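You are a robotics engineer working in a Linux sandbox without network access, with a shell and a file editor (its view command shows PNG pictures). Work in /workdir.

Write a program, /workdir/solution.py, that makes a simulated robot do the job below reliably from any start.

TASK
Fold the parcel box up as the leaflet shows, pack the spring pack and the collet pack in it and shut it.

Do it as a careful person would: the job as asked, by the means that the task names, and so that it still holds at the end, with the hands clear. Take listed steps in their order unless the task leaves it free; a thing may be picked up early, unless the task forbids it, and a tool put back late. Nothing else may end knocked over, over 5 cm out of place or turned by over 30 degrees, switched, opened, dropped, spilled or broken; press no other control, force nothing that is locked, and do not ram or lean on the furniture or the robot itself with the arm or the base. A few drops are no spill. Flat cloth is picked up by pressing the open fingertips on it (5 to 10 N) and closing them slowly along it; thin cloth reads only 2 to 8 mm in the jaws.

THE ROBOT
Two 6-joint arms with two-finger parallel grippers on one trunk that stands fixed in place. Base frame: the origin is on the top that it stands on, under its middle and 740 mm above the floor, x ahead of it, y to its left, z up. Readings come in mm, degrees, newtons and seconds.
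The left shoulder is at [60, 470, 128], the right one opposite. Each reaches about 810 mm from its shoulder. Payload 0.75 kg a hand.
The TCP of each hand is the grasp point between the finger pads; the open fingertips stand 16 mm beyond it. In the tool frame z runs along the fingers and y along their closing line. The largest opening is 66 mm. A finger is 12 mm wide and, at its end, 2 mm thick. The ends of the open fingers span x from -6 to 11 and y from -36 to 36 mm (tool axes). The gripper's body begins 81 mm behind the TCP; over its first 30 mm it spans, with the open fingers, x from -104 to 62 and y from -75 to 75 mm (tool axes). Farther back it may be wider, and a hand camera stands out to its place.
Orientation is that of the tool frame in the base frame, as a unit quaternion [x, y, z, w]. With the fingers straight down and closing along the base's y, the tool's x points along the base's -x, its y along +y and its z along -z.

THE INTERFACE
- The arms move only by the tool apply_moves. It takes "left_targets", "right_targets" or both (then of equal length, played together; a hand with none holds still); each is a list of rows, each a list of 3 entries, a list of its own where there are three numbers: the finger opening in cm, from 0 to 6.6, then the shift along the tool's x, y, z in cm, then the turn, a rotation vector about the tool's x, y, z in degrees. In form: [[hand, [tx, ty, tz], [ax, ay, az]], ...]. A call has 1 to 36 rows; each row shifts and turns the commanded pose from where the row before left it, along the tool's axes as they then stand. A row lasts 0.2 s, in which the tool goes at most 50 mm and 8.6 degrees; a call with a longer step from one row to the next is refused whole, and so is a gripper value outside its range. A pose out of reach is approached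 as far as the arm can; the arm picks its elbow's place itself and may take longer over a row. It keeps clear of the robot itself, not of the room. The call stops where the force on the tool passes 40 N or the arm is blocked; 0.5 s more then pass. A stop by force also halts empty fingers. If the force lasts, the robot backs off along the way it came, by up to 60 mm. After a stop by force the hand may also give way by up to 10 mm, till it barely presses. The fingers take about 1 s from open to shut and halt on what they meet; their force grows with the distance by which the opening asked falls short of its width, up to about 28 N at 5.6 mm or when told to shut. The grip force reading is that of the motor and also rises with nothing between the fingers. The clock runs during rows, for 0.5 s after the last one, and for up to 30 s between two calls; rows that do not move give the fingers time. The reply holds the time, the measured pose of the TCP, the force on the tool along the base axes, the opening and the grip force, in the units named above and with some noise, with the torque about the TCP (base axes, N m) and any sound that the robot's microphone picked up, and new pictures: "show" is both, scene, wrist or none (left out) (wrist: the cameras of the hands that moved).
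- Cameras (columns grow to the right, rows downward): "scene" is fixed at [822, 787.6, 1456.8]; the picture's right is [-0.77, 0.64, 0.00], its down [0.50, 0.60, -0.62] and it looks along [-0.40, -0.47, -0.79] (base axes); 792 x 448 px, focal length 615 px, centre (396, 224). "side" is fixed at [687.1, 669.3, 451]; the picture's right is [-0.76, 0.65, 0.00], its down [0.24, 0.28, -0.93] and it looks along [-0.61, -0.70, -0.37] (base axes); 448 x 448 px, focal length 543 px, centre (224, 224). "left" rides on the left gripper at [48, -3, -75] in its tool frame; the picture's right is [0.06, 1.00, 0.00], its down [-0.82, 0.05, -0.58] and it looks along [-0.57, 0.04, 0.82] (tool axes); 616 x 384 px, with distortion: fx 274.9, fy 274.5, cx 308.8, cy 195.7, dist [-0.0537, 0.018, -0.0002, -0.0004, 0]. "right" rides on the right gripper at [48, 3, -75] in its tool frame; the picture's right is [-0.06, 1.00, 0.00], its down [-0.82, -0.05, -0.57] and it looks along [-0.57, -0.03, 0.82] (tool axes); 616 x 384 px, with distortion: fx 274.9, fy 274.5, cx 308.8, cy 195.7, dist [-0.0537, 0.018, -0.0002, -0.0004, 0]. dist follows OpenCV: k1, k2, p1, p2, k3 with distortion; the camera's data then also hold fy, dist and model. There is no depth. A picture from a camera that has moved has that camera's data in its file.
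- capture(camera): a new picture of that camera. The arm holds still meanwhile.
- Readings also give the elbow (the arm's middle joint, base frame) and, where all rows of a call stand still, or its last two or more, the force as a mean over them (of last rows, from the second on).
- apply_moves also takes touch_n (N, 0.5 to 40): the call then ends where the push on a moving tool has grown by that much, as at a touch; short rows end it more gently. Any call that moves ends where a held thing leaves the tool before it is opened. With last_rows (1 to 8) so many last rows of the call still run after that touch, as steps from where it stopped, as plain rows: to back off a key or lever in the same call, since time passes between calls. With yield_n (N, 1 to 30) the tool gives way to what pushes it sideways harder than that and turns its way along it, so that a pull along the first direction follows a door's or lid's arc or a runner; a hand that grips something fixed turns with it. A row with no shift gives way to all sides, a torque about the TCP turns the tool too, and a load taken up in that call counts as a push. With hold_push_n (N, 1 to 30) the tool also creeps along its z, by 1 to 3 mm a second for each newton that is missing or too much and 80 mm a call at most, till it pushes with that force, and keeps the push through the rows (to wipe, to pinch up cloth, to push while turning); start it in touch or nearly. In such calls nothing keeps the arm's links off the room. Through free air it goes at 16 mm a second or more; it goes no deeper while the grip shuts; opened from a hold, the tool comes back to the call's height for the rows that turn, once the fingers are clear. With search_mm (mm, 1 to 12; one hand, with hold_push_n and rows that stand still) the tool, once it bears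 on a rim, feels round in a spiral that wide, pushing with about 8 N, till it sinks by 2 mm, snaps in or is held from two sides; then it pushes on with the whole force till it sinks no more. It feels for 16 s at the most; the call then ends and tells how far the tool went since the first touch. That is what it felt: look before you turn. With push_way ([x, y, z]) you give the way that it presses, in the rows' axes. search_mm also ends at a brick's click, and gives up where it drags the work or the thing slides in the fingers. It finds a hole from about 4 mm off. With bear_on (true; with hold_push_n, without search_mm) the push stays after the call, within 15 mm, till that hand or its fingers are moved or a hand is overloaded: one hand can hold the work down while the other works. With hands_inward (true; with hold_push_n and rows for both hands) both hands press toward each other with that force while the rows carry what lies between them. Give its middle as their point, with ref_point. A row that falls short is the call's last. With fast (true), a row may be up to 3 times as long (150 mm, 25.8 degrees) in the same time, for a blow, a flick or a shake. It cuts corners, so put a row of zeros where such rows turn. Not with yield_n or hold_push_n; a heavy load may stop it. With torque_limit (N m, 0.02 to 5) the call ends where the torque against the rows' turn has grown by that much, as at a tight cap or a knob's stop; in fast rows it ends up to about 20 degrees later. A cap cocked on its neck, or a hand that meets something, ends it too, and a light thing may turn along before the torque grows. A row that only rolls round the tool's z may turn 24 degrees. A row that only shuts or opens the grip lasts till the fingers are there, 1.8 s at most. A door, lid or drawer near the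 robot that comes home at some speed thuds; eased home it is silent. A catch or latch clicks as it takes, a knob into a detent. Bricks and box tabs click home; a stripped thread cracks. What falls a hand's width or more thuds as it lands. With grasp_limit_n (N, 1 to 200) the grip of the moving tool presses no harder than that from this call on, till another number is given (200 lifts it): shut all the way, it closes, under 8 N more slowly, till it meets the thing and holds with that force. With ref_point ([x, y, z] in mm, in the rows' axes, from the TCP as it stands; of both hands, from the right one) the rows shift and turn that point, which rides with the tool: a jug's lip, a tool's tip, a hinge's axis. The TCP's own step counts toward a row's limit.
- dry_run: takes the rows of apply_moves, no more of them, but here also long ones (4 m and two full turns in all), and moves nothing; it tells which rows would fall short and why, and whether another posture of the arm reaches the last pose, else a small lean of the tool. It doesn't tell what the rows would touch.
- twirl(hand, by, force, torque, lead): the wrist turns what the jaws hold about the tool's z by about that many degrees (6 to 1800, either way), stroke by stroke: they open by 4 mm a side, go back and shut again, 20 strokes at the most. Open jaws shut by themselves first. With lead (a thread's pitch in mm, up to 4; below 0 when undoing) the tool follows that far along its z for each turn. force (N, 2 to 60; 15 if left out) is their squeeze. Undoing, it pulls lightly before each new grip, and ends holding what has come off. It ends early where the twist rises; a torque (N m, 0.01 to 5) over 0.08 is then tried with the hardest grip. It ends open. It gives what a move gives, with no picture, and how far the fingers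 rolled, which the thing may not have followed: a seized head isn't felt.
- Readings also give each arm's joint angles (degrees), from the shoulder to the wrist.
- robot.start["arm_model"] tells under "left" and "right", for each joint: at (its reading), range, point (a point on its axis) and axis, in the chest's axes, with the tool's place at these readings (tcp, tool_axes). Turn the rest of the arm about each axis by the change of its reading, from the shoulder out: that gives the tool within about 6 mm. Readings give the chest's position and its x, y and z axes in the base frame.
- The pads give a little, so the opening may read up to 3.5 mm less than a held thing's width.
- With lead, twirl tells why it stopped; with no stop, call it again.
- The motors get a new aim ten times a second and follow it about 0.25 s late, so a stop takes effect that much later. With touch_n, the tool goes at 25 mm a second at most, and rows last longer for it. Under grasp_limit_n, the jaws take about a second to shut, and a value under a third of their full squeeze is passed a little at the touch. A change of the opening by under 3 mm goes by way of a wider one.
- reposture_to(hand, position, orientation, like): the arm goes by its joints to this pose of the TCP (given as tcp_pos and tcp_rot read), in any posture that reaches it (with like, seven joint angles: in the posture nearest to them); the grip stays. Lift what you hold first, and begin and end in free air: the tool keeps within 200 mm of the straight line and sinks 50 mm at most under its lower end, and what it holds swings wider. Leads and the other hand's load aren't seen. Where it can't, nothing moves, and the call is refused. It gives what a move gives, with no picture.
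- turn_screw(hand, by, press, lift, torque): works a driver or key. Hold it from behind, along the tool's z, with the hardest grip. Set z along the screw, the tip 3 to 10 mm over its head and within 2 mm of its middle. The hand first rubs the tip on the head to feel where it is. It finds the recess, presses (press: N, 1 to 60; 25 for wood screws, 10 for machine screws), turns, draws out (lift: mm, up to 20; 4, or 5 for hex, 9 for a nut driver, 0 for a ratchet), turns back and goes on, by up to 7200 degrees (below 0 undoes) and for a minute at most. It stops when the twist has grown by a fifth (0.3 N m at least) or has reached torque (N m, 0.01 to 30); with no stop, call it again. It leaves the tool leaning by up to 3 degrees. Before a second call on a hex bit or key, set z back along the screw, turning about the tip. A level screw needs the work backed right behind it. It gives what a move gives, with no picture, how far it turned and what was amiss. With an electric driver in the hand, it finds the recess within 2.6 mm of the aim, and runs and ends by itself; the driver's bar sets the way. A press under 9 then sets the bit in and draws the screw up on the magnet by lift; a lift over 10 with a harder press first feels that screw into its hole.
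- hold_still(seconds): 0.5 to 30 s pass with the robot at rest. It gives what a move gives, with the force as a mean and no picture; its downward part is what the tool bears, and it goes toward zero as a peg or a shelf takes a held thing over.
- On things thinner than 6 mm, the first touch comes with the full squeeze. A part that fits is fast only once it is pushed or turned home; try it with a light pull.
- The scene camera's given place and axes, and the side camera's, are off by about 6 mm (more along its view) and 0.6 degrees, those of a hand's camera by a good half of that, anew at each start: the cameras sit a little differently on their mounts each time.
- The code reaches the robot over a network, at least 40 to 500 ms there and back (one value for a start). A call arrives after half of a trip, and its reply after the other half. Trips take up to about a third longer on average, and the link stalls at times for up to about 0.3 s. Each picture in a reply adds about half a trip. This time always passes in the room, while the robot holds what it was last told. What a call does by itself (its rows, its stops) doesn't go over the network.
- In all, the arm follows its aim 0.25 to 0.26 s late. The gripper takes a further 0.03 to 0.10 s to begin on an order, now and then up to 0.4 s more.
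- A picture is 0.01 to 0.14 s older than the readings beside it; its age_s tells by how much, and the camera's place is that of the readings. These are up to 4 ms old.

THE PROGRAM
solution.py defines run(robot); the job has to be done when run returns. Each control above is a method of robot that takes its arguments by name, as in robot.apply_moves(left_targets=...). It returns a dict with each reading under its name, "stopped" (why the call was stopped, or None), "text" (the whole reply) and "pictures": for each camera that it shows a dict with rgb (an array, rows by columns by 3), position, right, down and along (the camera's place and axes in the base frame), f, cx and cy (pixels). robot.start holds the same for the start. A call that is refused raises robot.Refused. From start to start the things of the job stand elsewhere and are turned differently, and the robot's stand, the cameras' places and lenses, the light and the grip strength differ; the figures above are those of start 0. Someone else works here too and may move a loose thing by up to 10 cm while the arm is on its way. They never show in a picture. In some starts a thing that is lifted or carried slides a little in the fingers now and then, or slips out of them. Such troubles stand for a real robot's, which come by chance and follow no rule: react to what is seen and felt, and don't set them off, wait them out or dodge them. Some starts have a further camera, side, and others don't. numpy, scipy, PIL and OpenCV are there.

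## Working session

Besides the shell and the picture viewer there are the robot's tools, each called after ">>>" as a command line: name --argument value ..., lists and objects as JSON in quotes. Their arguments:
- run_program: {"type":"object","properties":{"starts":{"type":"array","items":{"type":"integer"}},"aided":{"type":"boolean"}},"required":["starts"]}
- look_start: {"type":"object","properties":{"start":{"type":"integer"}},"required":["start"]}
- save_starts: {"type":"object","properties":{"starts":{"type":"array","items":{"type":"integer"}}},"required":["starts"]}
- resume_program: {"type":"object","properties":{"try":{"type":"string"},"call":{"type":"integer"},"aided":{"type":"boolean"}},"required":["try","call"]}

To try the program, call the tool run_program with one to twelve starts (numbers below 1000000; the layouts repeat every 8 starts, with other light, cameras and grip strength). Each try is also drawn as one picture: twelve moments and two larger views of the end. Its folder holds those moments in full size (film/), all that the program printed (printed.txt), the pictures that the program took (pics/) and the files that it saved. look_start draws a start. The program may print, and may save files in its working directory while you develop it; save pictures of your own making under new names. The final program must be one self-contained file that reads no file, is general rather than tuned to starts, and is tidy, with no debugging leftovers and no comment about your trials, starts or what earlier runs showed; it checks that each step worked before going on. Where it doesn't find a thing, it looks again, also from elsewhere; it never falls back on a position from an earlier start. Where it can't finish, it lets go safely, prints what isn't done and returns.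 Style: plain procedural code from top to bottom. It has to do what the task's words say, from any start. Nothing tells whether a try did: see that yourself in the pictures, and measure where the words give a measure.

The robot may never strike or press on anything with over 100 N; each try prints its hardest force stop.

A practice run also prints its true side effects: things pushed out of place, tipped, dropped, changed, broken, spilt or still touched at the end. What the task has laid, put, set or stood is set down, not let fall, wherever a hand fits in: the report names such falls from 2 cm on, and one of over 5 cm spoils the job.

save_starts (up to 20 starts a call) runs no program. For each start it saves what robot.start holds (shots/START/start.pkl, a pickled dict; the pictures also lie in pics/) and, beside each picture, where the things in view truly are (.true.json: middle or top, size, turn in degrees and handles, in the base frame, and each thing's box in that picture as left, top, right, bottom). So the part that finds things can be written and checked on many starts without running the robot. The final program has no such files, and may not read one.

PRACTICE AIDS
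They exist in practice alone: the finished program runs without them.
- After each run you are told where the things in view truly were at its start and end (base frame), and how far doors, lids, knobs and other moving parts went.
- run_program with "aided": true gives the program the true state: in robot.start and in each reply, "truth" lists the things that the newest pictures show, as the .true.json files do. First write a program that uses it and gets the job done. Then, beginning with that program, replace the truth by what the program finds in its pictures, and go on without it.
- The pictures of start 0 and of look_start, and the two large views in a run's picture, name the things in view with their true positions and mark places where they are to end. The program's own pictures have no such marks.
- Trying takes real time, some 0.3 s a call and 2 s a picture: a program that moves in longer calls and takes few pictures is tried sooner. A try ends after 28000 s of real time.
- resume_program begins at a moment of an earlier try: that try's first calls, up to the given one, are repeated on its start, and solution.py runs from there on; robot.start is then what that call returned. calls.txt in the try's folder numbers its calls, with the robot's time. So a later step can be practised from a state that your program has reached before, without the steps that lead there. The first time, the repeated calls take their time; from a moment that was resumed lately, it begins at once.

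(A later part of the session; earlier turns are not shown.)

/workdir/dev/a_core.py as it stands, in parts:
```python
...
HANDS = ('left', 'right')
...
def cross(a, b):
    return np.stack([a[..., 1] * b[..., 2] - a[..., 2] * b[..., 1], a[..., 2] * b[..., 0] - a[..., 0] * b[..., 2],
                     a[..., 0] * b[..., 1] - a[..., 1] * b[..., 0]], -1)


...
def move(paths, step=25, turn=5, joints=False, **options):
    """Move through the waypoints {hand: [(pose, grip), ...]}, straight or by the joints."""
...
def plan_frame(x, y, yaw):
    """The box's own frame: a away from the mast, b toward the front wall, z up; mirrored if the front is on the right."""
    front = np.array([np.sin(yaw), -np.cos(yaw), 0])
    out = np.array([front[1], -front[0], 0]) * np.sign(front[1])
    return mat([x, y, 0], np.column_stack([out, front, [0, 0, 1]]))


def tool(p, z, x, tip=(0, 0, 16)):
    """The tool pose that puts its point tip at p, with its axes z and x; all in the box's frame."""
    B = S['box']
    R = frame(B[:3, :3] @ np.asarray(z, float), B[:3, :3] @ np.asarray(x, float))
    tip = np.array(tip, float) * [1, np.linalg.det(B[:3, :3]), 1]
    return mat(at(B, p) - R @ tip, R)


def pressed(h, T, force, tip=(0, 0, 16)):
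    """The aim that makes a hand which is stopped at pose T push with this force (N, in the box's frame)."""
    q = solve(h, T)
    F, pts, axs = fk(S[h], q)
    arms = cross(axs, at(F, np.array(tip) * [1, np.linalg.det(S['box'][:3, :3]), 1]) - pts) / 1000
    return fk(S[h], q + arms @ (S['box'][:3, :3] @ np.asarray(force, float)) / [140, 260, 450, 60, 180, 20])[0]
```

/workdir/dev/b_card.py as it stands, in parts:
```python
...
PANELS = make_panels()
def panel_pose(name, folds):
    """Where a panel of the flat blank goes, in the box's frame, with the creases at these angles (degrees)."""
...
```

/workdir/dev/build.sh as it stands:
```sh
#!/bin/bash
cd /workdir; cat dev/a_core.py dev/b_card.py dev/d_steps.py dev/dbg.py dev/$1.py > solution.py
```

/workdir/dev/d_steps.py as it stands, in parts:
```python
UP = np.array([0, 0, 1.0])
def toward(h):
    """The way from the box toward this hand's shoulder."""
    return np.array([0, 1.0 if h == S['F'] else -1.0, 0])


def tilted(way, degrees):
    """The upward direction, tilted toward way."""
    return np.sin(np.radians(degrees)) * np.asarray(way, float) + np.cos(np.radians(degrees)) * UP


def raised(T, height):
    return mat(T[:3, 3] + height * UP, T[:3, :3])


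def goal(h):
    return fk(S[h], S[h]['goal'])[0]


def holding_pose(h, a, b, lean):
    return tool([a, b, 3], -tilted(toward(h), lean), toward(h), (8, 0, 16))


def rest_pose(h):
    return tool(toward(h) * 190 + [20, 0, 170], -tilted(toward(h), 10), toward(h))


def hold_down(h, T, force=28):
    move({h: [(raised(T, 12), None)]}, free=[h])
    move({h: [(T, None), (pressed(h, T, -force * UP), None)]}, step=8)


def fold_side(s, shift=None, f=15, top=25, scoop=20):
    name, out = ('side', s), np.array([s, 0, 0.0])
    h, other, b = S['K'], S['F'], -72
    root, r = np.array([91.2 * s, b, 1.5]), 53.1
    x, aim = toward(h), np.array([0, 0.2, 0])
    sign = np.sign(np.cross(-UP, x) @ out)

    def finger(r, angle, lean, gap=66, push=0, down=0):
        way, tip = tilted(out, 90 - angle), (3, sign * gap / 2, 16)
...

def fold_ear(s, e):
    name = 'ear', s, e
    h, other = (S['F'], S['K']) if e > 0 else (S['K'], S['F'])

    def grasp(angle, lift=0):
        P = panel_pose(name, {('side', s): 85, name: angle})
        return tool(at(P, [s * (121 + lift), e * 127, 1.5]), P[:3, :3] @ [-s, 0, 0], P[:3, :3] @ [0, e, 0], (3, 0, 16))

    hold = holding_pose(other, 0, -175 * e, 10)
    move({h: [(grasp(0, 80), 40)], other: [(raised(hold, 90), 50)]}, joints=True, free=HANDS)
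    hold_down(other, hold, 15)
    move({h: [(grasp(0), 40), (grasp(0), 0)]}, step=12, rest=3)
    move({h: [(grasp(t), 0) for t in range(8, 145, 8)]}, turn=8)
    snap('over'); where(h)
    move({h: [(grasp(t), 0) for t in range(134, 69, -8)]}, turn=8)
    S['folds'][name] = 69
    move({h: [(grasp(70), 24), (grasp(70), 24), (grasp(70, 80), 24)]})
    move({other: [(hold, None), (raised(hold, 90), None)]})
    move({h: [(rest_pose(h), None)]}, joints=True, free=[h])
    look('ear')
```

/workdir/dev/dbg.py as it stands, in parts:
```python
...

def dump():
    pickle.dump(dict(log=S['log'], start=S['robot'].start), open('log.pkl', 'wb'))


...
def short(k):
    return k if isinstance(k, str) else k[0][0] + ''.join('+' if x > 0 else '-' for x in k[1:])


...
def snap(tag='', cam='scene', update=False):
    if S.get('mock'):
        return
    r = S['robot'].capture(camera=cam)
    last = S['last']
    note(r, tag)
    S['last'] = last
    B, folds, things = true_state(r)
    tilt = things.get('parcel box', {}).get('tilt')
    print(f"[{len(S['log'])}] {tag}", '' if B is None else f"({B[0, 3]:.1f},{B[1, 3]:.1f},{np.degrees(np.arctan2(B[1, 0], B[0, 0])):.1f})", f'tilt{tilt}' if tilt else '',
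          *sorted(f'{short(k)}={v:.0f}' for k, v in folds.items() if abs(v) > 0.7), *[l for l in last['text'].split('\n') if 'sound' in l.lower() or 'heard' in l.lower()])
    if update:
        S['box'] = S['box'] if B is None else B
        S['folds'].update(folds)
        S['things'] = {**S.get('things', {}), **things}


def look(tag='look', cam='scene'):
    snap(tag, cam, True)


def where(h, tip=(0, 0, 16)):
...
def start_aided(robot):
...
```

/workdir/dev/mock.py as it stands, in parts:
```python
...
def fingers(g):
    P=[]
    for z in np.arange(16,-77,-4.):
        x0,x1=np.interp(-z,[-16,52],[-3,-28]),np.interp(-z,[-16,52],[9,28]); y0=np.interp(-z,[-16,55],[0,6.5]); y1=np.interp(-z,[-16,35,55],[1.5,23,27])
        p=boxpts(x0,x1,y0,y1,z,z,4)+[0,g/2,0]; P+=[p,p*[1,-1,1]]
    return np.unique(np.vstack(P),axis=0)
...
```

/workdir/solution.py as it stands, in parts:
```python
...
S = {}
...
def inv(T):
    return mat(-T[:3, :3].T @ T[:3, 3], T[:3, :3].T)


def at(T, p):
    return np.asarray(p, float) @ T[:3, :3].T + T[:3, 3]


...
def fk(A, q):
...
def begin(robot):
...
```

>>> run_program --starts '[2]' --aided true

```text
start 2: the program ran to its end; ended at 206 s after 92 calls; force stops 0; side effects: none; picture: runs/017_start2/film.png
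truly, at the start (base frame, mm): parcel box middle [190.0, -6.0, 2.0], turned 177.0 degrees; spring pack middle [42.0, 240.0, 9.0], turned -176.0 degrees; parcel box inside top [190.0, -8.0, 3.0], turned 177.0 degrees; collet pack middle [198.0, 307.0, 9.0], turned -153.0 degrees; parcel box left lid wing middle [284.0, -257.0, 2.0], turned to 0.0 degrees (shut 90.0, open 0.0); parcel box lid flap middle [170.0, -360.0, 2.0], turned to 0.0 degrees (shut 90.0, open 0.0); parcel box inner wall middle [201.0, 176.0, 2.0], turned to -0.0 degrees (shut 90.0, open 0.0); parcel box lid middle [176.0, -247.0, 2.0], turned to 0.0 degrees (shut 90.0, open 0.0); parcel box wall top middle [199.0, 147.0, 2.0], turned to -0.0 degrees (shut 90.0, open 0.0); parcel box left front ear middle [315.0, 110.0, 2.0], turned to -0.0 degrees (shut 90.0, open 0.0); parcel box front wall middle [197.0, 117.0, 2.0], turned to -0.0 degrees (shut 90.0, open 0.0); parcel box left back ear middle [301.0, -135.0, 2.0], turned to 0.0 degrees (shut 90.0, open 0.0); parcel box right front ear middle [79.0, 123.0, 2.0], turned to -0.0 degrees (shut 90.0, open 0.0); parcel box right lid wing middle [68.0, -244.0, 2.0], turned to 0.0 degrees (shut 90.0, open 0.0)
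truly, at the end (base frame, mm): parcel box middle [221.0, -22.0, 2.0], turned 179.0 degrees; spring pack middle [42.0, 240.0, 9.0], turned -176.0 degrees; parcel box inside top [221.0, -23.0, 3.0], turned 179.0 degrees; collet pack middle [198.0, 307.0, 9.0], turned -153.0 degrees; parcel box inner wall middle [223.0, 161.0, 2.0], turned to 0.5 degrees (shut 90.0, open 0.0); parcel box wall top middle [223.0, 132.0, 2.0], turned to -0.4 degrees (shut 90.0, open 0.0); parcel box front wall middle [223.0, 102.0, 2.0], turned to -0.1 degrees (shut 90.0, open 0.0); parcel box left front ear middle [296.0, 80.0, 36.0], turned to 71.4 degrees (shut 90.0, open 0.0); parcel box right front ear middle [105.0, 102.0, 3.0], turned to 0.0 degrees (shut 90.0, open 0.0); parcel box left back ear middle [294.0, -126.0, 36.0], turned to 69.9 degrees (shut 90.0, open 0.0); parcel box lid middle [219.0, -263.0, 2.0], turned to 0.0 degrees (shut 90.0, open 0.0); parcel box back wall middle [220.0, -145.0, 2.0], turned to -0.0 degrees (shut 90.0, open 0.0); parcel box left lid wing middle [327.0, -267.0, 2.0], turned to 0.2 degrees (shut 90.0, open 0.0); parcel box left side middle [322.0, -23.0, 27.0], turned to 71.3 degrees (shut 90.0, open 0.0); parcel box right lid wing middle [111.0, -265.0, 2.0], turned to 0.2 degrees (shut 90.0, open 0.0); parcel box right side middle [103.0, -21.0, 3.0], turned to 2.8 degrees (shut 90.0, open 0.0)
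truly, parts that move: parcel box left lid wing turns from 90 (shut) to 0 (open) degrees: 0 at the start, 0 to 0.2 on the way, 0.2 at the end; parcel box lid flap turns from 90 (shut) to 0 (open) degrees: 0 at the start, 0 to 0 on the way, 0 at the end; parcel box inner wall turns from 90 (shut) to 0 (open) degrees: -0 at the start, -0 to 0.8 on the way, 0.5 at the end; parcel box lid turns from 90 (shut) to 0 (open) degrees: 0 at the start, -0.1 to 0.2 on the way, 0 at the end; parcel box wall top turns from 90 (shut) to 0 (open) degrees: -0 at the start, -0.4 to 0.2 on the way, -0.4 at the end; parcel box left front ear turns from 90 (shut) to 0 (open) degrees: -0 at the start, -2.6 to 144.2 on the way, 71.4 at the end; parcel box front wall turns from 90 (shut) to 0 (open) degrees: -0 at the start, -0.9 to 0.2 on the way, -0.1 at the end; parcel box left back ear turns from 90 (shut) to 0 (open) degrees: 0 at the start, -2.6 to 142.1 on the way, 69.9 at the end
[1] start (190.0,-5.7,-3.5) 
[9] lifted (189.6,-6.0,-3.2)  s+=36
[11] off (189.6,-6.0,-3.2)  s+=13
[13] swept (189.6,-6.4,-3.3)  s+=71
[16] held (189.6,-5.4,-3.3)  s+=77
   r at[ 98.1 -68.8  25.3] off[3.1 0.2 2.1] F[-3.3 -6.3  5.3] g2.4
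[18] over (189.2,-3.6,-3.5)  e++=-3 e+-=-3 s+=137
   r at[ 75.3 -68.7  17.9] off[0.9 0.3 2.2] F[ 1.5 -1.9  5.5] g2.1
[23] side (220.8,-22.0,-0.6)  e++=-1 e+-=-1 s+=71
[32] lifted (220.8,-21.8,-0.6)  e++=-1 e+-=-1 s+=71 s-=2
[34] off (220.8,-21.6,-0.5)  e++=-1 e+-=-1 s+=71 s-=2
[36] swept (222.2,-21.6,-0.1)  e++=-1 e+-=-1 s+=71 s-=3
[39] held (222.2,-21.6,-0.1)  e++=-1 e+-=-1 s+=71 s-=3
   r at[-95.3 -70.   21.1] off[-0.3 -1.  -2.1] F[ 0.4 -0.9  1.7] g0.1
[41] over (222.2,-21.6,-0.1)  e++=-1 e+-=-1 s+=71 s-=3
   r at[-74.2 -68.2  14.6] off[ 0.2  0.8 -1.1] F[-5.3 -6.5  0.7] g0.1
[45] side (222.2,-21.6,-0.1)  e++=-1 e+-=-1 s+=71 s-=3
[52] over (222.0,-21.5,-0.1)  e+-=-1 s-=3
   l at[-76.2  67.   32.5] off[-0.5 -1.1 -0.3] F[-0.8  6.9 -1.1] g0.1
[57] ear (222.5,-21.6,-0.3)  e++=-1 e+-=-1 s+=71
[64] over (222.5,-21.6,-0.3)  e++=144 e+-=-1 s+=84
   l at[76.1 69.4 33.7] off[0.4 1.3 1. ] F[-4.1  5.9  1. ] g1.9
[69] ear (222.5,-21.4,-0.3)  e++=71 e+-=-1 s+=71
[75] over (222.4,-21.4,-0.3)  e++=71 e+-=-1 s+=71 s-=3
   r at[-76.8 -68.4  32.8] off[-1.1 -0.3  0. ] F[ 0.3 -1.8  1.1] g0.0
[80] ear (222.4,-21.6,-0.3)  e++=71 e+-=-1 s+=71 s-=3
[87] over (221.2,-21.8,-0.6)  e++=71 e+-=142 front=-1 inner=1 s+=84 s-=3
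   r at[ 73.6 -66.8  32.8] off[-2.1  1.3  0.1] F[-3.2 -3.5 -0.9] g1.9
[92] ear (221.4,-21.6,-0.3)  e++=71 e+-=70 s+=71 s-=3
```

```bash
cd /workdir; cat > dev/trace.py <<'E'
import sys,pickle,glob,importlib.util,numpy as np
# usage: trace.py run first last hand tipx,tipy,tipz
run=sorted(glob.glob(f'runs/*{sys.argv[1]}*' if sys.argv[1]!='last' else 'runs/*'))[-1]
sp=importlib.util.spec_from_file_location('sol',run+'/solution.py'); M=importlib.util.module_from_spec(sp); sp.loader.exec_module(M)
D=pickle.load(open(run+'/log.pkl','rb'))
class R: start=D['start']
M.begin(R); S=M.S
for i,l in enumerate(D['log']):
    if not int(sys.argv[2])<=i+1<=int(sys.argv[3]) or 'left_tcp_pos' not in l['r']: continue
    out=[]
    for h in sys.argv[4].split(','):
        g=l['r'][h+'_grip_width']; side=float(sys.argv[5]) if len(sys.argv)>5 else 0; tip=[3,side*g/2,16]; B=M.inv(l['box'])
        T=M.fk(S[h],l[h]['q']+l[h]['off'])[0]; G=M.fk(S[h],l[h]['goal'])[0]
        p=M.at(B@T,tip); out.append(f"{h[0]} {p} off{p-M.at(B@G,tip)} z{((B@T)[:3,2]*57.3).round()} F{(B[:3,:3]@l['r'][h+'_wrist_force']).round()} g{g:.0f}")
    print(i+1,l['tag'],*out)
E
python3 dev/trace.py last 2 8 right -1; python3 dev/trace.py last 25 33 right 1; python3 dev/trace.py last 28 32 left
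```

```text
2  r [150.2 -72.9  90. ] off[ 0.9 -0.9 -1.5] z[ -0.  -0. -57.] F[-5. -7. -1.] g66
3  r [148.2 -72.1  13.4] off[ 0.2 -0.1 -0.2] z[ -8.  -0. -57.] F[1. 1. 4.] g66
4  r [148.3 -72.4  13. ] off[ 0.2 -0.4 -0.6] z[ -8.  -0. -57.] F[0. 0. 3.] g66
5  r [147.9 -72.8  12.3] off[-0.2 -0.8 -1.3] z[ -8.  -0. -57.] F[-0. -0.  3.] g66
6  r [148.5 -71.9   1.5] off[0.6 0.1 3. ] z[ -8.   0. -57.] F[-0.  0. 12.] g65
7  r [145.1 -71.8   1.6] off[ 30.5 -11.9   4.2] z[ -8.   0. -57.] F[24.  5. -2.] g66
8  r [135.5 -71.2  32.9] off[25.6 -9.1  6.3] z[-24.   0. -52.] F[20.  7.  2.] g66
25  r [-148.8  -73.6   91.2] off[ 0.5 -1.5 -0.3] z[ -0.   0. -57.] F[-0. -6. -0.] g66
26  r [-148.6  -71.8   12.4] off[-0.6  0.2 -1.2] z[  8.   0. -57.] F[1. 1. 4.] g66
27  r [-148.7  -72.4   11.9] off[-0.7 -0.4 -1.7] z[  8.  -0. -57.] F[1. 1. 3.] g66
28  r [-149.1  -73.1   11.4] off[-1.1 -1.1 -2.2] z[  8.  -0. -57.] F[1. 2. 3.] g66
29  r [-149.3  -72.3    0.1] off[-1.1 -0.3  1.6] z[  8.  -0. -57.] F[-1.  0. 13.] g66
30  r [-141.6  -71.5    0.6] off[-20.2   0.5  -1. ] z[  8.  -0. -57.] F[-16.  -3.  -5.] g66
31  r [-117.2  -73.    30.9] off[-1.2  0.1  0.4] z[ 26.  -1. -51.] F[-0. -0. -6.] g66
33  r [-152.7  -71.7    2.9] off[-1.4  0.3 -0.1] z[ 20.  -0. -54.] F[-1.  1.  4.] g66
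28  l [ 24.2 -41.9   5.3] off[  6.9 -18.9  42.3] z[ -0. -32. -47.] F[ 2. -6. 27.] g0
29  l [ 24.2 -41.9   5.3] off[  6.9 -18.9  42.3] z[ -0. -32. -47.] F[ 2. -5. 28.] g0
30  l [ 24.2 -42.    5.3] off[ 24.6 -14.3  43.2] z[ -0. -32. -47.] F[10. -0. 28.] g0
31  l [ 24.2 -41.9   5.3] off[ 24.6 -14.2  43.2] z[ -0. -32. -47.] F[ 9. -1. 28.] g0
```

```bash
cd /workdir; python3 - <<'E'
s=open('dev/d_steps.py').read()
i=s.index("def fold_side"); j=s.index("def fold_ear")
new='''def on_panel(name, folds, along, r, face=0):
    """A point r from a panel's crease, and the panel's outward direction, with the creases at these angles."""
    _, point, out, _ = PANELS[name]
    P, out = panel_pose(name, {**S['folds'], **folds}), np.array([*out, 0.0])
    return at(P, np.array([*point, 1.5 + 1.5 * face]) + along * np.abs(out[[1, 0, 2]]) + r * out), P[:3, :3] @ out


def lift_flap(h, name, along, width, x, hold, push, lifted, swept):
    """Raise a flap's edge off the bench by friction while the other hand holds the blank, and take it between the fingers."""
    other = HANDS[1 - HANDS.index(h)]
    out = np.array([*PANELS[name][2], 0.0])
    sign = np.sign(np.cross(-UP, x) @ out)
    span = at(inv(S['box']), hold[:3, 3]) - on_panel(name, lifted(0), along, width)[0]
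    aim = (span - (span @ out) * out) * [1, 1, 0] / abs(span @ out)

    def finger(folds, r, lean, gap=66, force=0, down=0):
        (p, way), tip = on_panel(name, folds, along, r), (3, sign * gap / 2, 16)
        T = tool(p, -tilted(out, lean), x, tip)
        return (pressed(h, T, force * (aim - way) - down * UP, tip) if force else T), gap

    def holding(force):
        return [(pressed(other, hold, force / 2 * (out - aim) - 28 * UP), 0)]

    move({h: [(raised(finger(lifted(0), width + 5, 0)[0], 90), 66)], other: [(raised(hold, 90), 0)]}, joints=True, free=HANDS)
    move({h: [finger(lifted(12), width + 6, 8)]}, free=[h])
    hold_down(other, hold)
    move({h: [finger(lifted(0), width + 5, 8), finger(lifted(-3), width + 5, 8)]}, step=8)
    move({h: [finger(lifted(0), width, 8, force=push, down=5)], other: holding(push)}, step=5)
    move({h: [finger(lifted(t), width, min(20, 8 + 0.6 * t), force=push, down=-2) for t in range(6, 37, 6)]}, step=2, turn=2)
    snap('lifted')
    move({h: [finger(lifted(36), width + 7, 20), finger(lifted(10), width + 10, 16), finger(lifted(0), width + 6, 16)], other: holding(0)}, step=6)
    snap('off')
    move({h: [finger(swept(0), width - 2, 16, force=0.4 * push)] + [finger(swept(t), width - 2 - t / 4, 16 - t / 13, 66 - t / 2, force=push * max(0, 0.4 - t / 150)) for t in range(10, 81, 10)]}, step=6)
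    snap('swept')
    grasp = flap_grasp(name, swept(80), along, x)
    move({h: [(grasp, 14), (grasp, 0)]}, step=6, rest=3)
    move({other: [(hold, 0), (raised(hold, 60), 0), (rest_pose(other), 66)]})


def flap_grasp(name, folds, along, x, r=22):
    p, way = on_panel(name, folds, along, r)
    return tool(p, -way, x, (3, 0, 16))


def fold_side(s, shift=None):
    name, h, b = ('side', s), S['K'], -72
    x = toward(h)
    lift_flap(h, name, b, 53.1, x, holding_pose(S['F'], -25 * s, b + 35, 34), 20, lambda t: {name: t}, lambda t: {name: t})
    move({h: [(flap_grasp(name, {name: t}, b, x), 0) for t in [*range(90, 141, 10), *range(130, 89, -10)]]}, step=6)
    S['folds'][name] = 70
    if shift is not None:
        S['box'] = shift
    upright = flap_grasp(name, {name: 90}, b, x)
    move({h: [(upright, 0)]}, step=8, turn=2)
    move({h: [(upright, 50)]}, rest=3)
    move({h: [(raised(upright, 80), 50)]})
    move({h: [(rest_pose(h), None)]}, joints=True, free=[h])
    look('side')


def chain(front, top):
    return dict(front=front, top=top / 2, inner=top / 2)


def crease_front():
    h, x = S['F'], np.array([-1.0, 0, 0])
    lift_flap(h, 'inner', 0, 51.5, x, holding_pose(S['K'], 0, -30, 27), 8, lambda t: chain(0, t), lambda t: chain(0.48 * t, 0.52 * t))
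    snap('held'); where(h)
    move({h: [(flap_grasp('inner', chain(38 - 30 * t, 42 + 95 * t), 0, x), 0) for t in np.linspace(0, 1, 9)]}, step=6)
    snap('over'); where(h)
    move({h: [(flap_grasp('inner', chain(8 + 12 * t, 137 - 72 * t), 0, x), 0) for t in np.linspace(0, 1, 6)]}, step=6)
    T = goal(h)
    move({h: [(T, 40)]}, rest=3)
    S['folds'].update(chain(16, 64))
    move({h: [(raised(T, 70), 40)]})
    move({h: [(rest_pose(h), None)]}, joints=True, free=[h])
    look('creased')


def roll_front():
    h, other, x, out = S['F'], S['K'], np.array([-1.0, 0, 0]), np.array([0, 1.0, 0])
    sign = np.sign(np.cross(-UP, x) @ out)

    def outer(p, lean, gap):
        return tool(p, -tilted(out, lean), x, (3, sign * gap / 2, 16)), gap

    def straddle(angle, height, r=34):
        low = on_panel('front', dict(front=90), 0, height, -1)[0]
        high = on_panel('inner', chain(90, angle), 0, r, -1)[0]
        return outer(low, np.degrees(np.arctan2(high[2] - low[2], low[1] - high[1])), np.linalg.norm(high - low))

    hold = holding_pose(other, 0, -45, 30)
    move({h: [outer([0, 175, 90], 35, 66)], other: [(raised(hold, 90), 0)]}, joints=True, free=HANDS)
    hold_down(other, hold)
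    move({h: [outer([0, 168, 12], 35, 66), outer([0, 160, 4], 35, 66)]}, step=12, free=[h])
    for t0, t1 in ((5, 45), (55, 65), (75, 95)):
        move({h: [outer(on_panel('front', dict(front=t), 0, 44, -1)[0], 35 + t / 5, 66) for t in range(t0, t1 + 1, 10)]}, step=6)
        snap(f'front{t1}', 'side'); where(h, (3, sign * 33, 16))
    S['folds'].update(chain(90, 90))
    for angle, height in ((45, 44), (70, 42), (90, 38), (115, 33), (140, 27)):
        move({h: [straddle(angle, height)]}, step=4, turn=3, rest=2)
        snap(f'roll{angle}', 'side'); where(h)
    T, _ = straddle(180, 21)
    move({h: [(T, 0)]}, step=2, turn=3, rest=4)
    snap('shut', 'side'); where(h)
    S['folds'].update(chain(90, 180))
    move({h: [(T, 40)]}, rest=3)
    move({h: [(raised(T, 80), 40)], other: [(hold, 0), (raised(hold, 90), 0)]})
    move({k: [(rest_pose(k), 66)] for k in HANDS}, joints=True, free=HANDS)
    look('front')


'''
s=s[:i]+new+s[j:]
open('dev/d_steps.py','w').write(s)
E
cat > dev/exp4.py <<'E'


def run(robot):
    start_aided(robot)
    try:
        B = S['box']
        if S.get('mock'):
            fold_side(1, plan_frame(225, -25 * np.sign(B[1, 1]), np.pi if B[1, 1] > 0 else 0))
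        move({k: [(rest_pose(k), 66)] for k in HANDS}, joints=True, free=HANDS)
        fold_side(-1)
        for e in (1, -1):
            for s in (-1, 1):
                fold_ear(s, e)
        crease_front()
        roll_front()
    finally:
        dump()
E
dev/build.sh exp4; python3 dev/mock.py 2; head -30 runs/017_start2/calls.txt | tail -10 | cut -c1-150
```

```text
1 lift_flap:390 l.rail-r.rail=10
2 lift_flap:391 l.rail-r.rail=10
3 hold_down:363 l.rail-r.rail=11
5 lift_flap:393 l.rail-r.rail=10
6 lift_flap:394 l.rail-r.rail=10
7 lift_flap:395 l.rail-r.rail=11
11 lift_flap:403 l.rail-r.rail=10
18 lift_flap:390 l.rail-r.rail=10
19 lift_flap:391 l.rail-r.rail=10
20 hold_down:363 l.rail-r.rail=11
22 lift_flap:393 l.rail-r.rail=10
23 lift_flap:394 l.rail-r.rail=10
24 lift_flap:395 l.rail-r.rail=11
28 lift_flap:403 l.rail-r.rail=10
81 crease_front:435 l.j5=2
82 crease_front:437 l.j5=2
100 roll_front:474 l.rail-r.big=1
calls 101 time 264
21 43.3 s apply_moves
22 44.9 s apply_moves
23 44.9 s capture
24 47.1 s apply_moves
25 50.1 s apply_moves
26 51.5 s apply_moves
27 53.1 s apply_moves
28 55.4 s apply_moves
29 56.8 s apply_moves
30 58.8 s apply_moves
```

```bash
cd /workdir; python3 - <<'E'
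s=open('dev/d_steps.py').read()
s=s.replace("""    move({h: [(raised(T, 80), 40)], other: [(hold, 0), (raised(hold, 90), 0)]})
    move({k: [(rest_pose(k), 66)] for k in HANDS}, joints=True, free=HANDS)
""","""    move({h: [(raised(T, 60), 40), (rest_pose(h), 66)], other: [(hold, 0), (raised(hold, 90), 0)]})
    move({other: [(rest_pose(other), 66)]}, joints=True, free=HANDS)
""")
open('dev/d_steps.py','w').write(s)
E
dev/build.sh exp4
```

```text
(no output)
```

>>> resume_program --try "017_start2" --call 23 --aided true

```text
start 2: the program ran to its end; ended at 295 s after 116 calls; force stops 0; side effects: none; picture: runs/018_start2/film.png
truly, at the start (base frame, mm): parcel box middle [190.0, -6.0, 2.0], turned 177.0 degrees; spring pack middle [42.0, 240.0, 9.0], turned -176.0 degrees; parcel box inside top [190.0, -8.0, 3.0], turned 177.0 degrees; collet pack middle [198.0, 307.0, 9.0], turned -153.0 degrees; parcel box left lid wing middle [284.0, -257.0, 2.0], turned to 0.0 degrees (shut 90.0, open 0.0); parcel box lid flap middle [170.0, -360.0, 2.0], turned to 0.0 degrees (shut 90.0, open 0.0); parcel box inner wall middle [201.0, 176.0, 2.0], turned to -0.0 degrees (shut 90.0, open 0.0); parcel box lid middle [176.0, -247.0, 2.0], turned to 0.0 degrees (shut 90.0, open 0.0); parcel box wall top middle [199.0, 147.0, 2.0], turned to -0.0 degrees (shut 90.0, open 0.0); parcel box left front ear middle [315.0, 110.0, 2.0], turned to -0.0 degrees (shut 90.0, open 0.0); parcel box front wall middle [197.0, 117.0, 2.0], turned to -0.0 degrees (shut 90.0, open 0.0); parcel box left back ear middle [301.0, -135.0, 2.0], turned to 0.0 degrees (shut 90.0, open 0.0); parcel box right front ear middle [79.0, 123.0, 2.0], turned to -0.0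 degrees (shut 90.0, open 0.0); parcel box right lid wing middle [68.0, -244.0, 2.0], turned to 0.0 degrees (shut 90.0, open 0.0)
truly, at the end (base frame, mm): parcel box middle [222.0, -22.0, 2.0], turned 179.0 degrees; spring pack middle [42.0, 240.0, 9.0], turned -176.0 degrees; parcel box inside top [222.0, -24.0, 3.0], turned 179.0 degrees; collet pack middle [198.0, 307.0, 9.0], turned -153.0 degrees; parcel box left front ear middle [297.0, 80.0, 36.0], turned to 70.5 degrees (shut 90.0, open 0.0); parcel box left back ear middle [295.0, -126.0, 35.0], turned to 69.7 degrees (shut 90.0, open 0.0); parcel box inner wall middle [224.0, 161.0, 2.0], turned to 0.4 degrees (shut 90.0, open 0.0); parcel box wall top middle [224.0, 131.0, 2.0], turned to 0.0 degrees (shut 90.0, open 0.0); parcel box lid middle [219.0, -263.0, 2.0], turned to -0.0 degrees (shut 90.0, open 0.0); parcel box front wall middle [223.0, 101.0, 2.0], turned to 0.0 degrees (shut 90.0, open 0.0); parcel box back wall middle [221.0, -145.0, 2.0], turned to 0.0 degrees (shut 90.0, open 0.0); parcel box right front ear middle [147.0, 82.0, 37.0], turned to 70.6 degrees (shut 90.0, open 0.0); parcel box right back ear middle [145.0, -124.0, 37.0], turned to 70.2 degrees (shut 90.0, open 0.0); parcel box left lid wing middle [327.0, -268.0, 2.0], turned to 0.2 degrees (shut 90.0, open 0.0); parcel box right lid wing middle [111.0, -265.0, 2.0], turned to 0.2 degrees (shut 90.0, open 0.0); parcel box lid flap middle [218.0, -377.0, 2.0], turned to 0.0 degrees (shut 90.0, open 0.0)
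truly, parts that move: parcel box left lid wing turns from 90 (shut) to 0 (open) degrees: 0 at the start, 0 to 0.2 on the way, 0.2 at the end; parcel box lid flap turns from 90 (shut) to 0 (open) degrees: 0 at the start, 0 to 0 on the way, 0 at the end; parcel box inner wall turns from 90 (shut) to 0 (open) degrees: -0 at the start, -0 to 0.7 on the way, 0.4 at the end; parcel box lid turns from 90 (shut) to 0 (open) degrees: 0 at the start, -0.1 to 1.9 on the way, -0 at the end; parcel box wall top turns from 90 (shut) to 0 (open) degrees: -0 at the start, -0.4 to 0.4 on the way, 0 at the end; parcel box left front ear turns from 90 (shut) to 0 (open) degrees: -0 at the start, -2.6 to 143.8 on the way, 70.5 at the end; parcel box front wall turns from 90 (shut) to 0 (open) degrees: -0 at the start, -0.9 to 0.3 on the way, 0 at the end; parcel box left back ear turns from 90 (shut) to 0 (open) degrees: 0 at the start, -2.6 to 142.4 on the way, 69.7 at the end
 0.5 -1.3] g2.2
[33] ear (223.0,-22.7,-0.6)  e++=-1 e+-=-1 e-+=71 e--=-1
[40] over (222.7,-22.6,-0.3)  e++=144 e+-=-1 e-+=71 e--=-1 s+=85
   l at[75.1 69.2 33.2] off[-0.6  1.1  0.5] F[-6.3  9.4 -0.2] g2.1
[45] ear (222.7,-22.7,-0.3)  e++=71 e+-=-1 e-+=71 e--=-1
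[51] over (222.6,-22.6,-0.3)  e++=70 e+-=-1 e-+=71 e--=144 s+=71 s-=85
   r at[-74.9 -69.1  33.2] off[ 0.8 -1.   0.4] F[ 0.7 -7.7  0.3] g1.5
[56] ear (222.6,-22.6,-0.3)  e++=70 e+-=-1 e-+=71 e--=70 s+=71 s-=68
[63] over (221.4,-22.6,-0.9)  e++=70 e+-=142 e-+=71 e--=70 front=-1 s+=84 s-=68
   r at[ 74.3 -67.9  33.1] off[-1.4  0.2  0.4] F[-5.  -6.7 -0.8] g1.8
[68] ear (221.8,-22.2,-0.6)  e++=70 e+-=70 e-+=71 e--=70 s+=71 s-=68
[76] lifted (221.8,-22.2,-0.6)  e++=70 e+-=70 e-+=71 e--=70 s+=71 s-=68
[78] off (221.8,-22.2,-0.6)  e++=70 e+-=70 e-+=71 e--=70 s+=71 s-=68
[80] swept (221.8,-22.4,-0.8)  e++=70 e+-=70 e-+=71 e--=70 s+=71 s-=68
[83] held (222.2,-22.4,-0.8)  e++=70 e+-=70 e-+=71 e--=70 s+=71 s-=68
   l at[  3.2 145.8  61.9] off[ 0.2  0.3 -0.1] F[ 3.  -6.5 -1.4] g0.0
[85] over (222.2,-22.4,-0.8)  e++=70 e+-=70 e-+=71 e--=70 s+=71 s-=68
   l at[  3.3 132.5  28.7] off[ 0.3 -0.2  0.5] F[-3.4 13.7  1.1] g0.0
[90] creased (222.0,-22.3,-0.6)  e++=70 e+-=70 e-+=71 e--=70
[96] front45 (221.8,-22.6,-0.8)  e++=70 e+-=70 e-+=71 s+=71 s-=68
   l at[  0.1 128.7  31.9] off[ 0.1 -0.   0.3] F[ 2.1 -7.3 -3.2] g66.1
[98] front65 (221.8,-22.6,-0.8)  e++=70 e+-=70 e-+=71 s+=71 s-=68
   l at[  0.4 118.2  40.8] off[0.4 1.6 0. ] F[ 0.  -0.3 -0.3] g66.1
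[100] front95 (221.8,-22.6,-0.8)  e++=70 e+-=70 e-+=71 s+=71 s-=68
   l at[ 0.6 94.3 45.7] off[0.6 0.  0.2] F[-3.8  5.2  1.5] g66.1
[102] roll45 (221.8,-22.6,-0.8)  e++=70 e+-=70 e-+=71 s+=71 s-=68
   l at[ 3.5 84.2 66.2] off[ 0.5 -0.3  0.4] F[-0.5 -1.   4.1] g49.1
[104] roll70 (221.8,-22.6,-0.8)  e++=70 e+-=70 e-+=71 s+=71 s-=68
   l at[ 3.1 79.8 58.5] off[0.1 0.2 0.1] F[-3.1  6.4 -0.1] g47.0
[106] roll90 (221.8,-22.6,-0.8)  e++=70 e+-=70 e-+=71 s+=71 s-=68
   l at[ 2.7 78.4 50.2] off[-0.3  0.5  0. ] F[-4.1  7.1  0.5] g45.9
[108] roll115 (221.8,-22.6,-0.8)  e++=70 e+-=70 e-+=71 s+=71 s-=68
   l at[ 3.7 79.7 39.9] off[0.7 1.  0.1] F[-2.9  6.2  0.5] g39.7
[110] roll140 (221.8,-22.6,-0.8)  e++=70 e+-=70 e-+=71 s+=71 s-=68
   l at[ 3.3 83.3 30.3] off[0.3 0.7 0.1] F[-3.2  7.2 -1. ] g30.7
[112] shut (221.8,-22.4,-0.8)  e++=70 e+-=70 e-+=71 s+=71 s-=68
   l at[ 3.  92.9 22. ] off[ 0.  -0.3  0.5] F[-2.8  7.9  0. ] g0.2
[116] front (222.0,-22.0,-0.6)  e++=70 e+-=70 e-+=71 s+=71
```

```bash
cd /workdir; head -12 runs/018_start2/printed.txt | cut -c1-150;  python3 dev/trace.py last 70 79 left 1; python3 dev/trace.py last 70 79 left -1 | sed -n 4,6p;  python3 dev/trace.py last 5 13 right 1
```

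```text
[1] start (220.8,-22.0,-0.6)  e++=-1 e+-=-1 s+=71
[10] lifted (221.8,-22.4,-0.1)  e++=-1 e+-=-1 s+=71 s-=39
[12] off (221.8,-22.4,-0.1)  e++=-1 e+-=-1 s+=71 s-=15
[14] swept (221.8,-22.2,-0.0)  e++=-1 e+-=-1 s+=71 s-=69
[22] side (223.0,-23.0,-0.6)  e++=-1 e+-=-1 e-+=-1 e--=-1
[28] over (223.0,-22.7,-0.6)  back=-2 e+-=-1 e-+=142 e--=-1 lid=2 s-=84
   l at[-74.5  65.7  34.3] off[ 1.3 -2.4  1.5] F[ 1.5  0.5 -1.3] g2.2
[33] ear (223.0,-22.7,-0.6)  e++=-1 e+-=-1 e-+=71 e--=-1
[40] over (222.7,-22.6,-0.3)  e++=144 e+-=-1 e-+=71 e--=-1 s+=85
   l at[75.1 69.2 33.2] off[-0.6  1.1  0.5] F[-6.3  9.4 -0.2] g2.1
[45] ear (222.7,-22.7,-0.3)  e++=71 e+-=-1 e-+=71 e--=-1
[51] over (222.6,-22.6,-0.3)  e++=70 e+-=-1 e-+=71 e--=144 s+=71 s-=85
70  l [ -0.2 212.6  15.6] off[-0.2 -0.   1.4] z[ -0.  -8. -57.] F[ 1. -1.  3.] g66
71  l [ -0.3 212.9  15.1] off[-0.3  0.3  0.9] z[ -0.  -8. -57.] F[ 0. -1.  3.] g66
72  l [ -0.4 213.2  14.7] off[-0.4  0.6  0.5] z[ -0.  -8. -57.] F[-0. -1.  4.] g66
73  l [ -0.  212.1  -0. ] off[-0.  -0.7  1.6] z[ -0.  -8. -57.] F[ 1. -1.  2.] g66
74  l [ -2.2 206.3   1.3] off[ 0.6  3.4 -0.1] z[ -0.  -8. -57.] F[-3. 11.  1.] g66
75  l [ -2.1 194.2  34.7] off[-0.1  0.2  0.2] z[ -0. -20. -54.] F[ 1.  0. -6.] g66
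77  l [ -0.  213.7   2.3] off[-0.  -0.2  0.8] z[ -0. -16. -55.] F[ 2. -1.  4.] g66
79  l [  0.9 147.4  69.5] off[0.9 0.5 0.1] z[  0. -10. -56.] F[-3.  6. -1.] g26
73  l [  0.7 147.    9.2] off[ 0.7 -0.7  1.6] z[ -0.  -8. -57.] F[ 1. -1.  2.] g66
74  l [ -2.1 141.   10.5] off[ 0.6  3.3 -0.9] z[ -0.  -8. -57.] F[-3. 11.  1.] g66
75  l [ -1.9 132.4  57.5] off[ 0.1  0.1 -0.1] z[ -0. -20. -54.] F[ 1.  0. -6.] g66
5  r [-147.9  -73.    12.5] off[ 1.  -1.  -1.3] z[  8.   0. -57.] F[-0. -2.  1.] g66
6  r [-148.   -73.1   12.2] off[ 0.9 -1.1 -1.6] z[  8.   0. -57.] F[ 0. -2.  1.] g66
7  r [-148.6  -71.    -0.1] off[0.5 1.  1.4] z[  8.   0. -57.] F[0. 2. 9.] g66
8  r [-141.4  -71.     0.5] off[-27.6   1.9   0.2] z[  8.   0. -57.] F[-21.  -7.   0.] g66
9  r [-129.   -72.    33.5] off[-19.4   1.8   4.4] z[ 20.   0. -54.] F[-15.  -5.  -1.] g66
11  r [-150.3  -71.     2.7] off[-0.1  1.   1.2] z[ 16.  -0. -55.] F[-1.  0.  4.] g66
13  r [-104.4  -70.1   35. ] off[-7.4  1.9  2.9] z[  9.   1. -57.] F[-6. -8.  2.] g27
```

```bash
cd /workdir; python3 - <<'E'
s=open('dev/d_steps.py').read()
s=s.replace("finger(lifted(-3), width + 5, 8)]}, step=8)","finger(lifted(-5), width + 4, 8)]}, step=8)")
s=s.replace("[finger(lifted(0), width, 8, force=push, down=5)]","[finger(lifted(-4), width, 8, force=push + 4, down=4)]")
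s=s.replace("for t in range(6, 37, 6)]","for t in range(0, 37, 6)]")
s=s.replace("27), 8, lambda","27), 9, lambda")
open('dev/d_steps.py','w').write(s)
s=open('dev/dbg.py').read()
s=s.replace("""*sorted(f'{short(k)}={v:.0f}' for k, v in folds.items() if abs(v) > 0.7)""","""*sorted(f'{short(k)}={v:.0f}' for k, v in folds.items() if abs(v - SHOWN.get(k, 0)) > 1.5)""")
s=s.replace("    if update:\n","    SHOWN.update({k: v for k, v in folds.items() if abs(v - SHOWN.get(k, 0)) > 1.5})\n    if update:\n").replace("def dump():","SHOWN = {}\n\n\ndef dump():")
open('dev/dbg.py','w').write(s)
E
cat > dev/exp4.py <<'E'


def run(robot):
    start_aided(robot)
    try:
        move({k: [(raised(goal(k), 20), None), (rest_pose(k), 66)] for k in HANDS}, joints=True, free=HANDS)
        crease_front()
        if S['folds']['inner'] > 10:
            roll_front()
    finally:
        dump()
E
dev/build.sh exp4; grep -n capture runs/018_start2/calls.txt | head -20 | tr '\n' ';'
```

```text
1:1 0.1 s capture;9:9 19.3 s capture;11:11 22.8 s capture;13:13 25.9 s capture;16:16 32.5 s capture;18:18 36.2 s capture;23:23 44.9 s capture;24:24 45.0 s capture;33:33 64.0 s capture;35:35 67.5 s capture;37:37 71.0 s capture;45:45 90.9 s capture;51:51 107.8 s capture;56:56 120.0 s capture;63:63 137.1 s capture;68:68 149.3 s capture;74:74 165.9 s capture;79:79 178.1 s capture;86:86 195.4 s capture;91:91 207.8 s capture;
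```

>>> resume_program --try "018_start2" --call 91 --aided true

```text
start 2: the program ran to its end; ended at 257 s after 24 calls; force stops 0; side effects: none; picture: runs/019_start2/film.png
truly, at the start (base frame, mm): parcel box middle [190.0, -6.0, 2.0], turned 177.0 degrees; spring pack middle [42.0, 240.0, 9.0], turned -176.0 degrees; parcel box inside top [190.0, -8.0, 3.0], turned 177.0 degrees; collet pack middle [198.0, 307.0, 9.0], turned -153.0 degrees; parcel box left lid wing middle [284.0, -257.0, 2.0], turned to 0.0 degrees (shut 90.0, open 0.0); parcel box lid flap middle [170.0, -360.0, 2.0], turned to 0.0 degrees (shut 90.0, open 0.0); parcel box inner wall middle [201.0, 176.0, 2.0], turned to -0.0 degrees (shut 90.0, open 0.0); parcel box lid middle [176.0, -247.0, 2.0], turned to 0.0 degrees (shut 90.0, open 0.0); parcel box wall top middle [199.0, 147.0, 2.0], turned to -0.0 degrees (shut 90.0, open 0.0); parcel box left front ear middle [315.0, 110.0, 2.0], turned to -0.0 degrees (shut 90.0, open 0.0); parcel box front wall middle [197.0, 117.0, 2.0], turned to -0.0 degrees (shut 90.0, open 0.0); parcel box left back ear middle [301.0, -135.0, 2.0], turned to 0.0 degrees (shut 90.0, open 0.0); parcel box right front ear middle [79.0, 123.0, 2.0], turned to -0.0 degrees (shut 90.0, open 0.0); parcel box right lid wing middle [68.0, -244.0, 2.0], turned to 0.0 degrees (shut 90.0, open 0.0)
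truly, at the end (base frame, mm): parcel box middle [222.0, -22.0, 2.0], turned 179.0 degrees; spring pack middle [42.0, 240.0, 9.0], turned -176.0 degrees; parcel box inside top [222.0, -24.0, 3.0], turned 179.0 degrees; collet pack middle [198.0, 307.0, 9.0], turned -153.0 degrees; parcel box left front ear middle [297.0, 80.0, 36.0], turned to 70.5 degrees (shut 90.0, open 0.0); parcel box inner wall middle [224.0, 160.0, 3.0], turned to 0.5 degrees (shut 90.0, open 0.0); parcel box left back ear middle [295.0, -126.0, 35.0], turned to 69.7 degrees (shut 90.0, open 0.0); parcel box wall top middle [224.0, 131.0, 2.0], turned to 0.5 degrees (shut 90.0, open 0.0); parcel box lid middle [219.0, -263.0, 2.0], turned to -0.0 degrees (shut 90.0, open 0.0); parcel box front wall middle [224.0, 101.0, 2.0], turned to 0.4 degrees (shut 90.0, open 0.0); parcel box right front ear middle [147.0, 82.0, 37.0], turned to 70.6 degrees (shut 90.0, open 0.0); parcel box back wall middle [221.0, -145.0, 2.0], turned to 0.0 degrees (shut 90.0, open 0.0); parcel box right back ear middle [145.0, -124.0, 37.0], turned to 70.2 degrees (shut 90.0, open 0.0); parcel box left lid wing middle [327.0, -268.0, 2.0], turned to 0.2 degrees (shut 90.0, open 0.0); parcel box right lid wing middle [111.0, -266.0, 2.0], turned to 0.2 degrees (shut 90.0, open 0.0); parcel box lid flap middle [218.0, -377.0, 2.0], turned to 0.0 degrees (shut 90.0, open 0.0)
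truly, parts that move: parcel box left lid wing turns from 90 (shut) to 0 (open) degrees: 0 at the start, 0 to 0.2 on the way, 0.2 at the end; parcel box lid flap turns from 90 (shut) to 0 (open) degrees: 0 at the start, 0 to 0 on the way, 0 at the end; parcel box inner wall turns from 90 (shut) to 0 (open) degrees: -0 at the start, -0 to 10.2 on the way, 0.5 at the end; parcel box lid turns from 90 (shut) to 0 (open) degrees: 0 at the start, -0.2 to 1.9 on the way, -0 at the end; parcel box wall top turns from 90 (shut) to 0 (open) degrees: -0 at the start, -0.4 to 10.7 on the way, 0.5 at the end; parcel box left front ear turns from 90 (shut) to 0 (open) degrees: -0 at the start, -1.1 to 143.8 on the way, 70.5 at the end; parcel box front wall turns from 90 (shut) to 0 (open) degrees: -0 at the start, -0.9 to 6.4 on the way, 0.4 at the end; parcel box left back ear turns from 90 (shut) to 0 (open) degrees: 0 at the start, -1.1 to 142.4 on the way, 69.7 at the end
[1] start (221.8,-22.2,-0.6)  e++=70 e+-=70 e-+=71 e--=70 s+=71 s-=68
[10] lifted (221.8,-22.2,-0.6)  front=6 inner=10 top=11
[12] off (221.8,-22.2,-0.6)  front=0 inner=-0 top=-0
[14] swept (221.8,-22.6,-0.8) 
[17] held (222.2,-22.2,-0.6) 
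   l at[  2.3 145.8  61.2] off[-0.7  0.3 -0.8] F[ 2.5 -5.1 -1.4] g0.0
[19] over (222.2,-22.2,-0.6) 
   l at[  4.  130.2  29.6] off[ 1.  -2.5  1.4] F[-4.5 13.4  0.4] g0.0
[24] creased (222.0,-22.3,-0.6)
```

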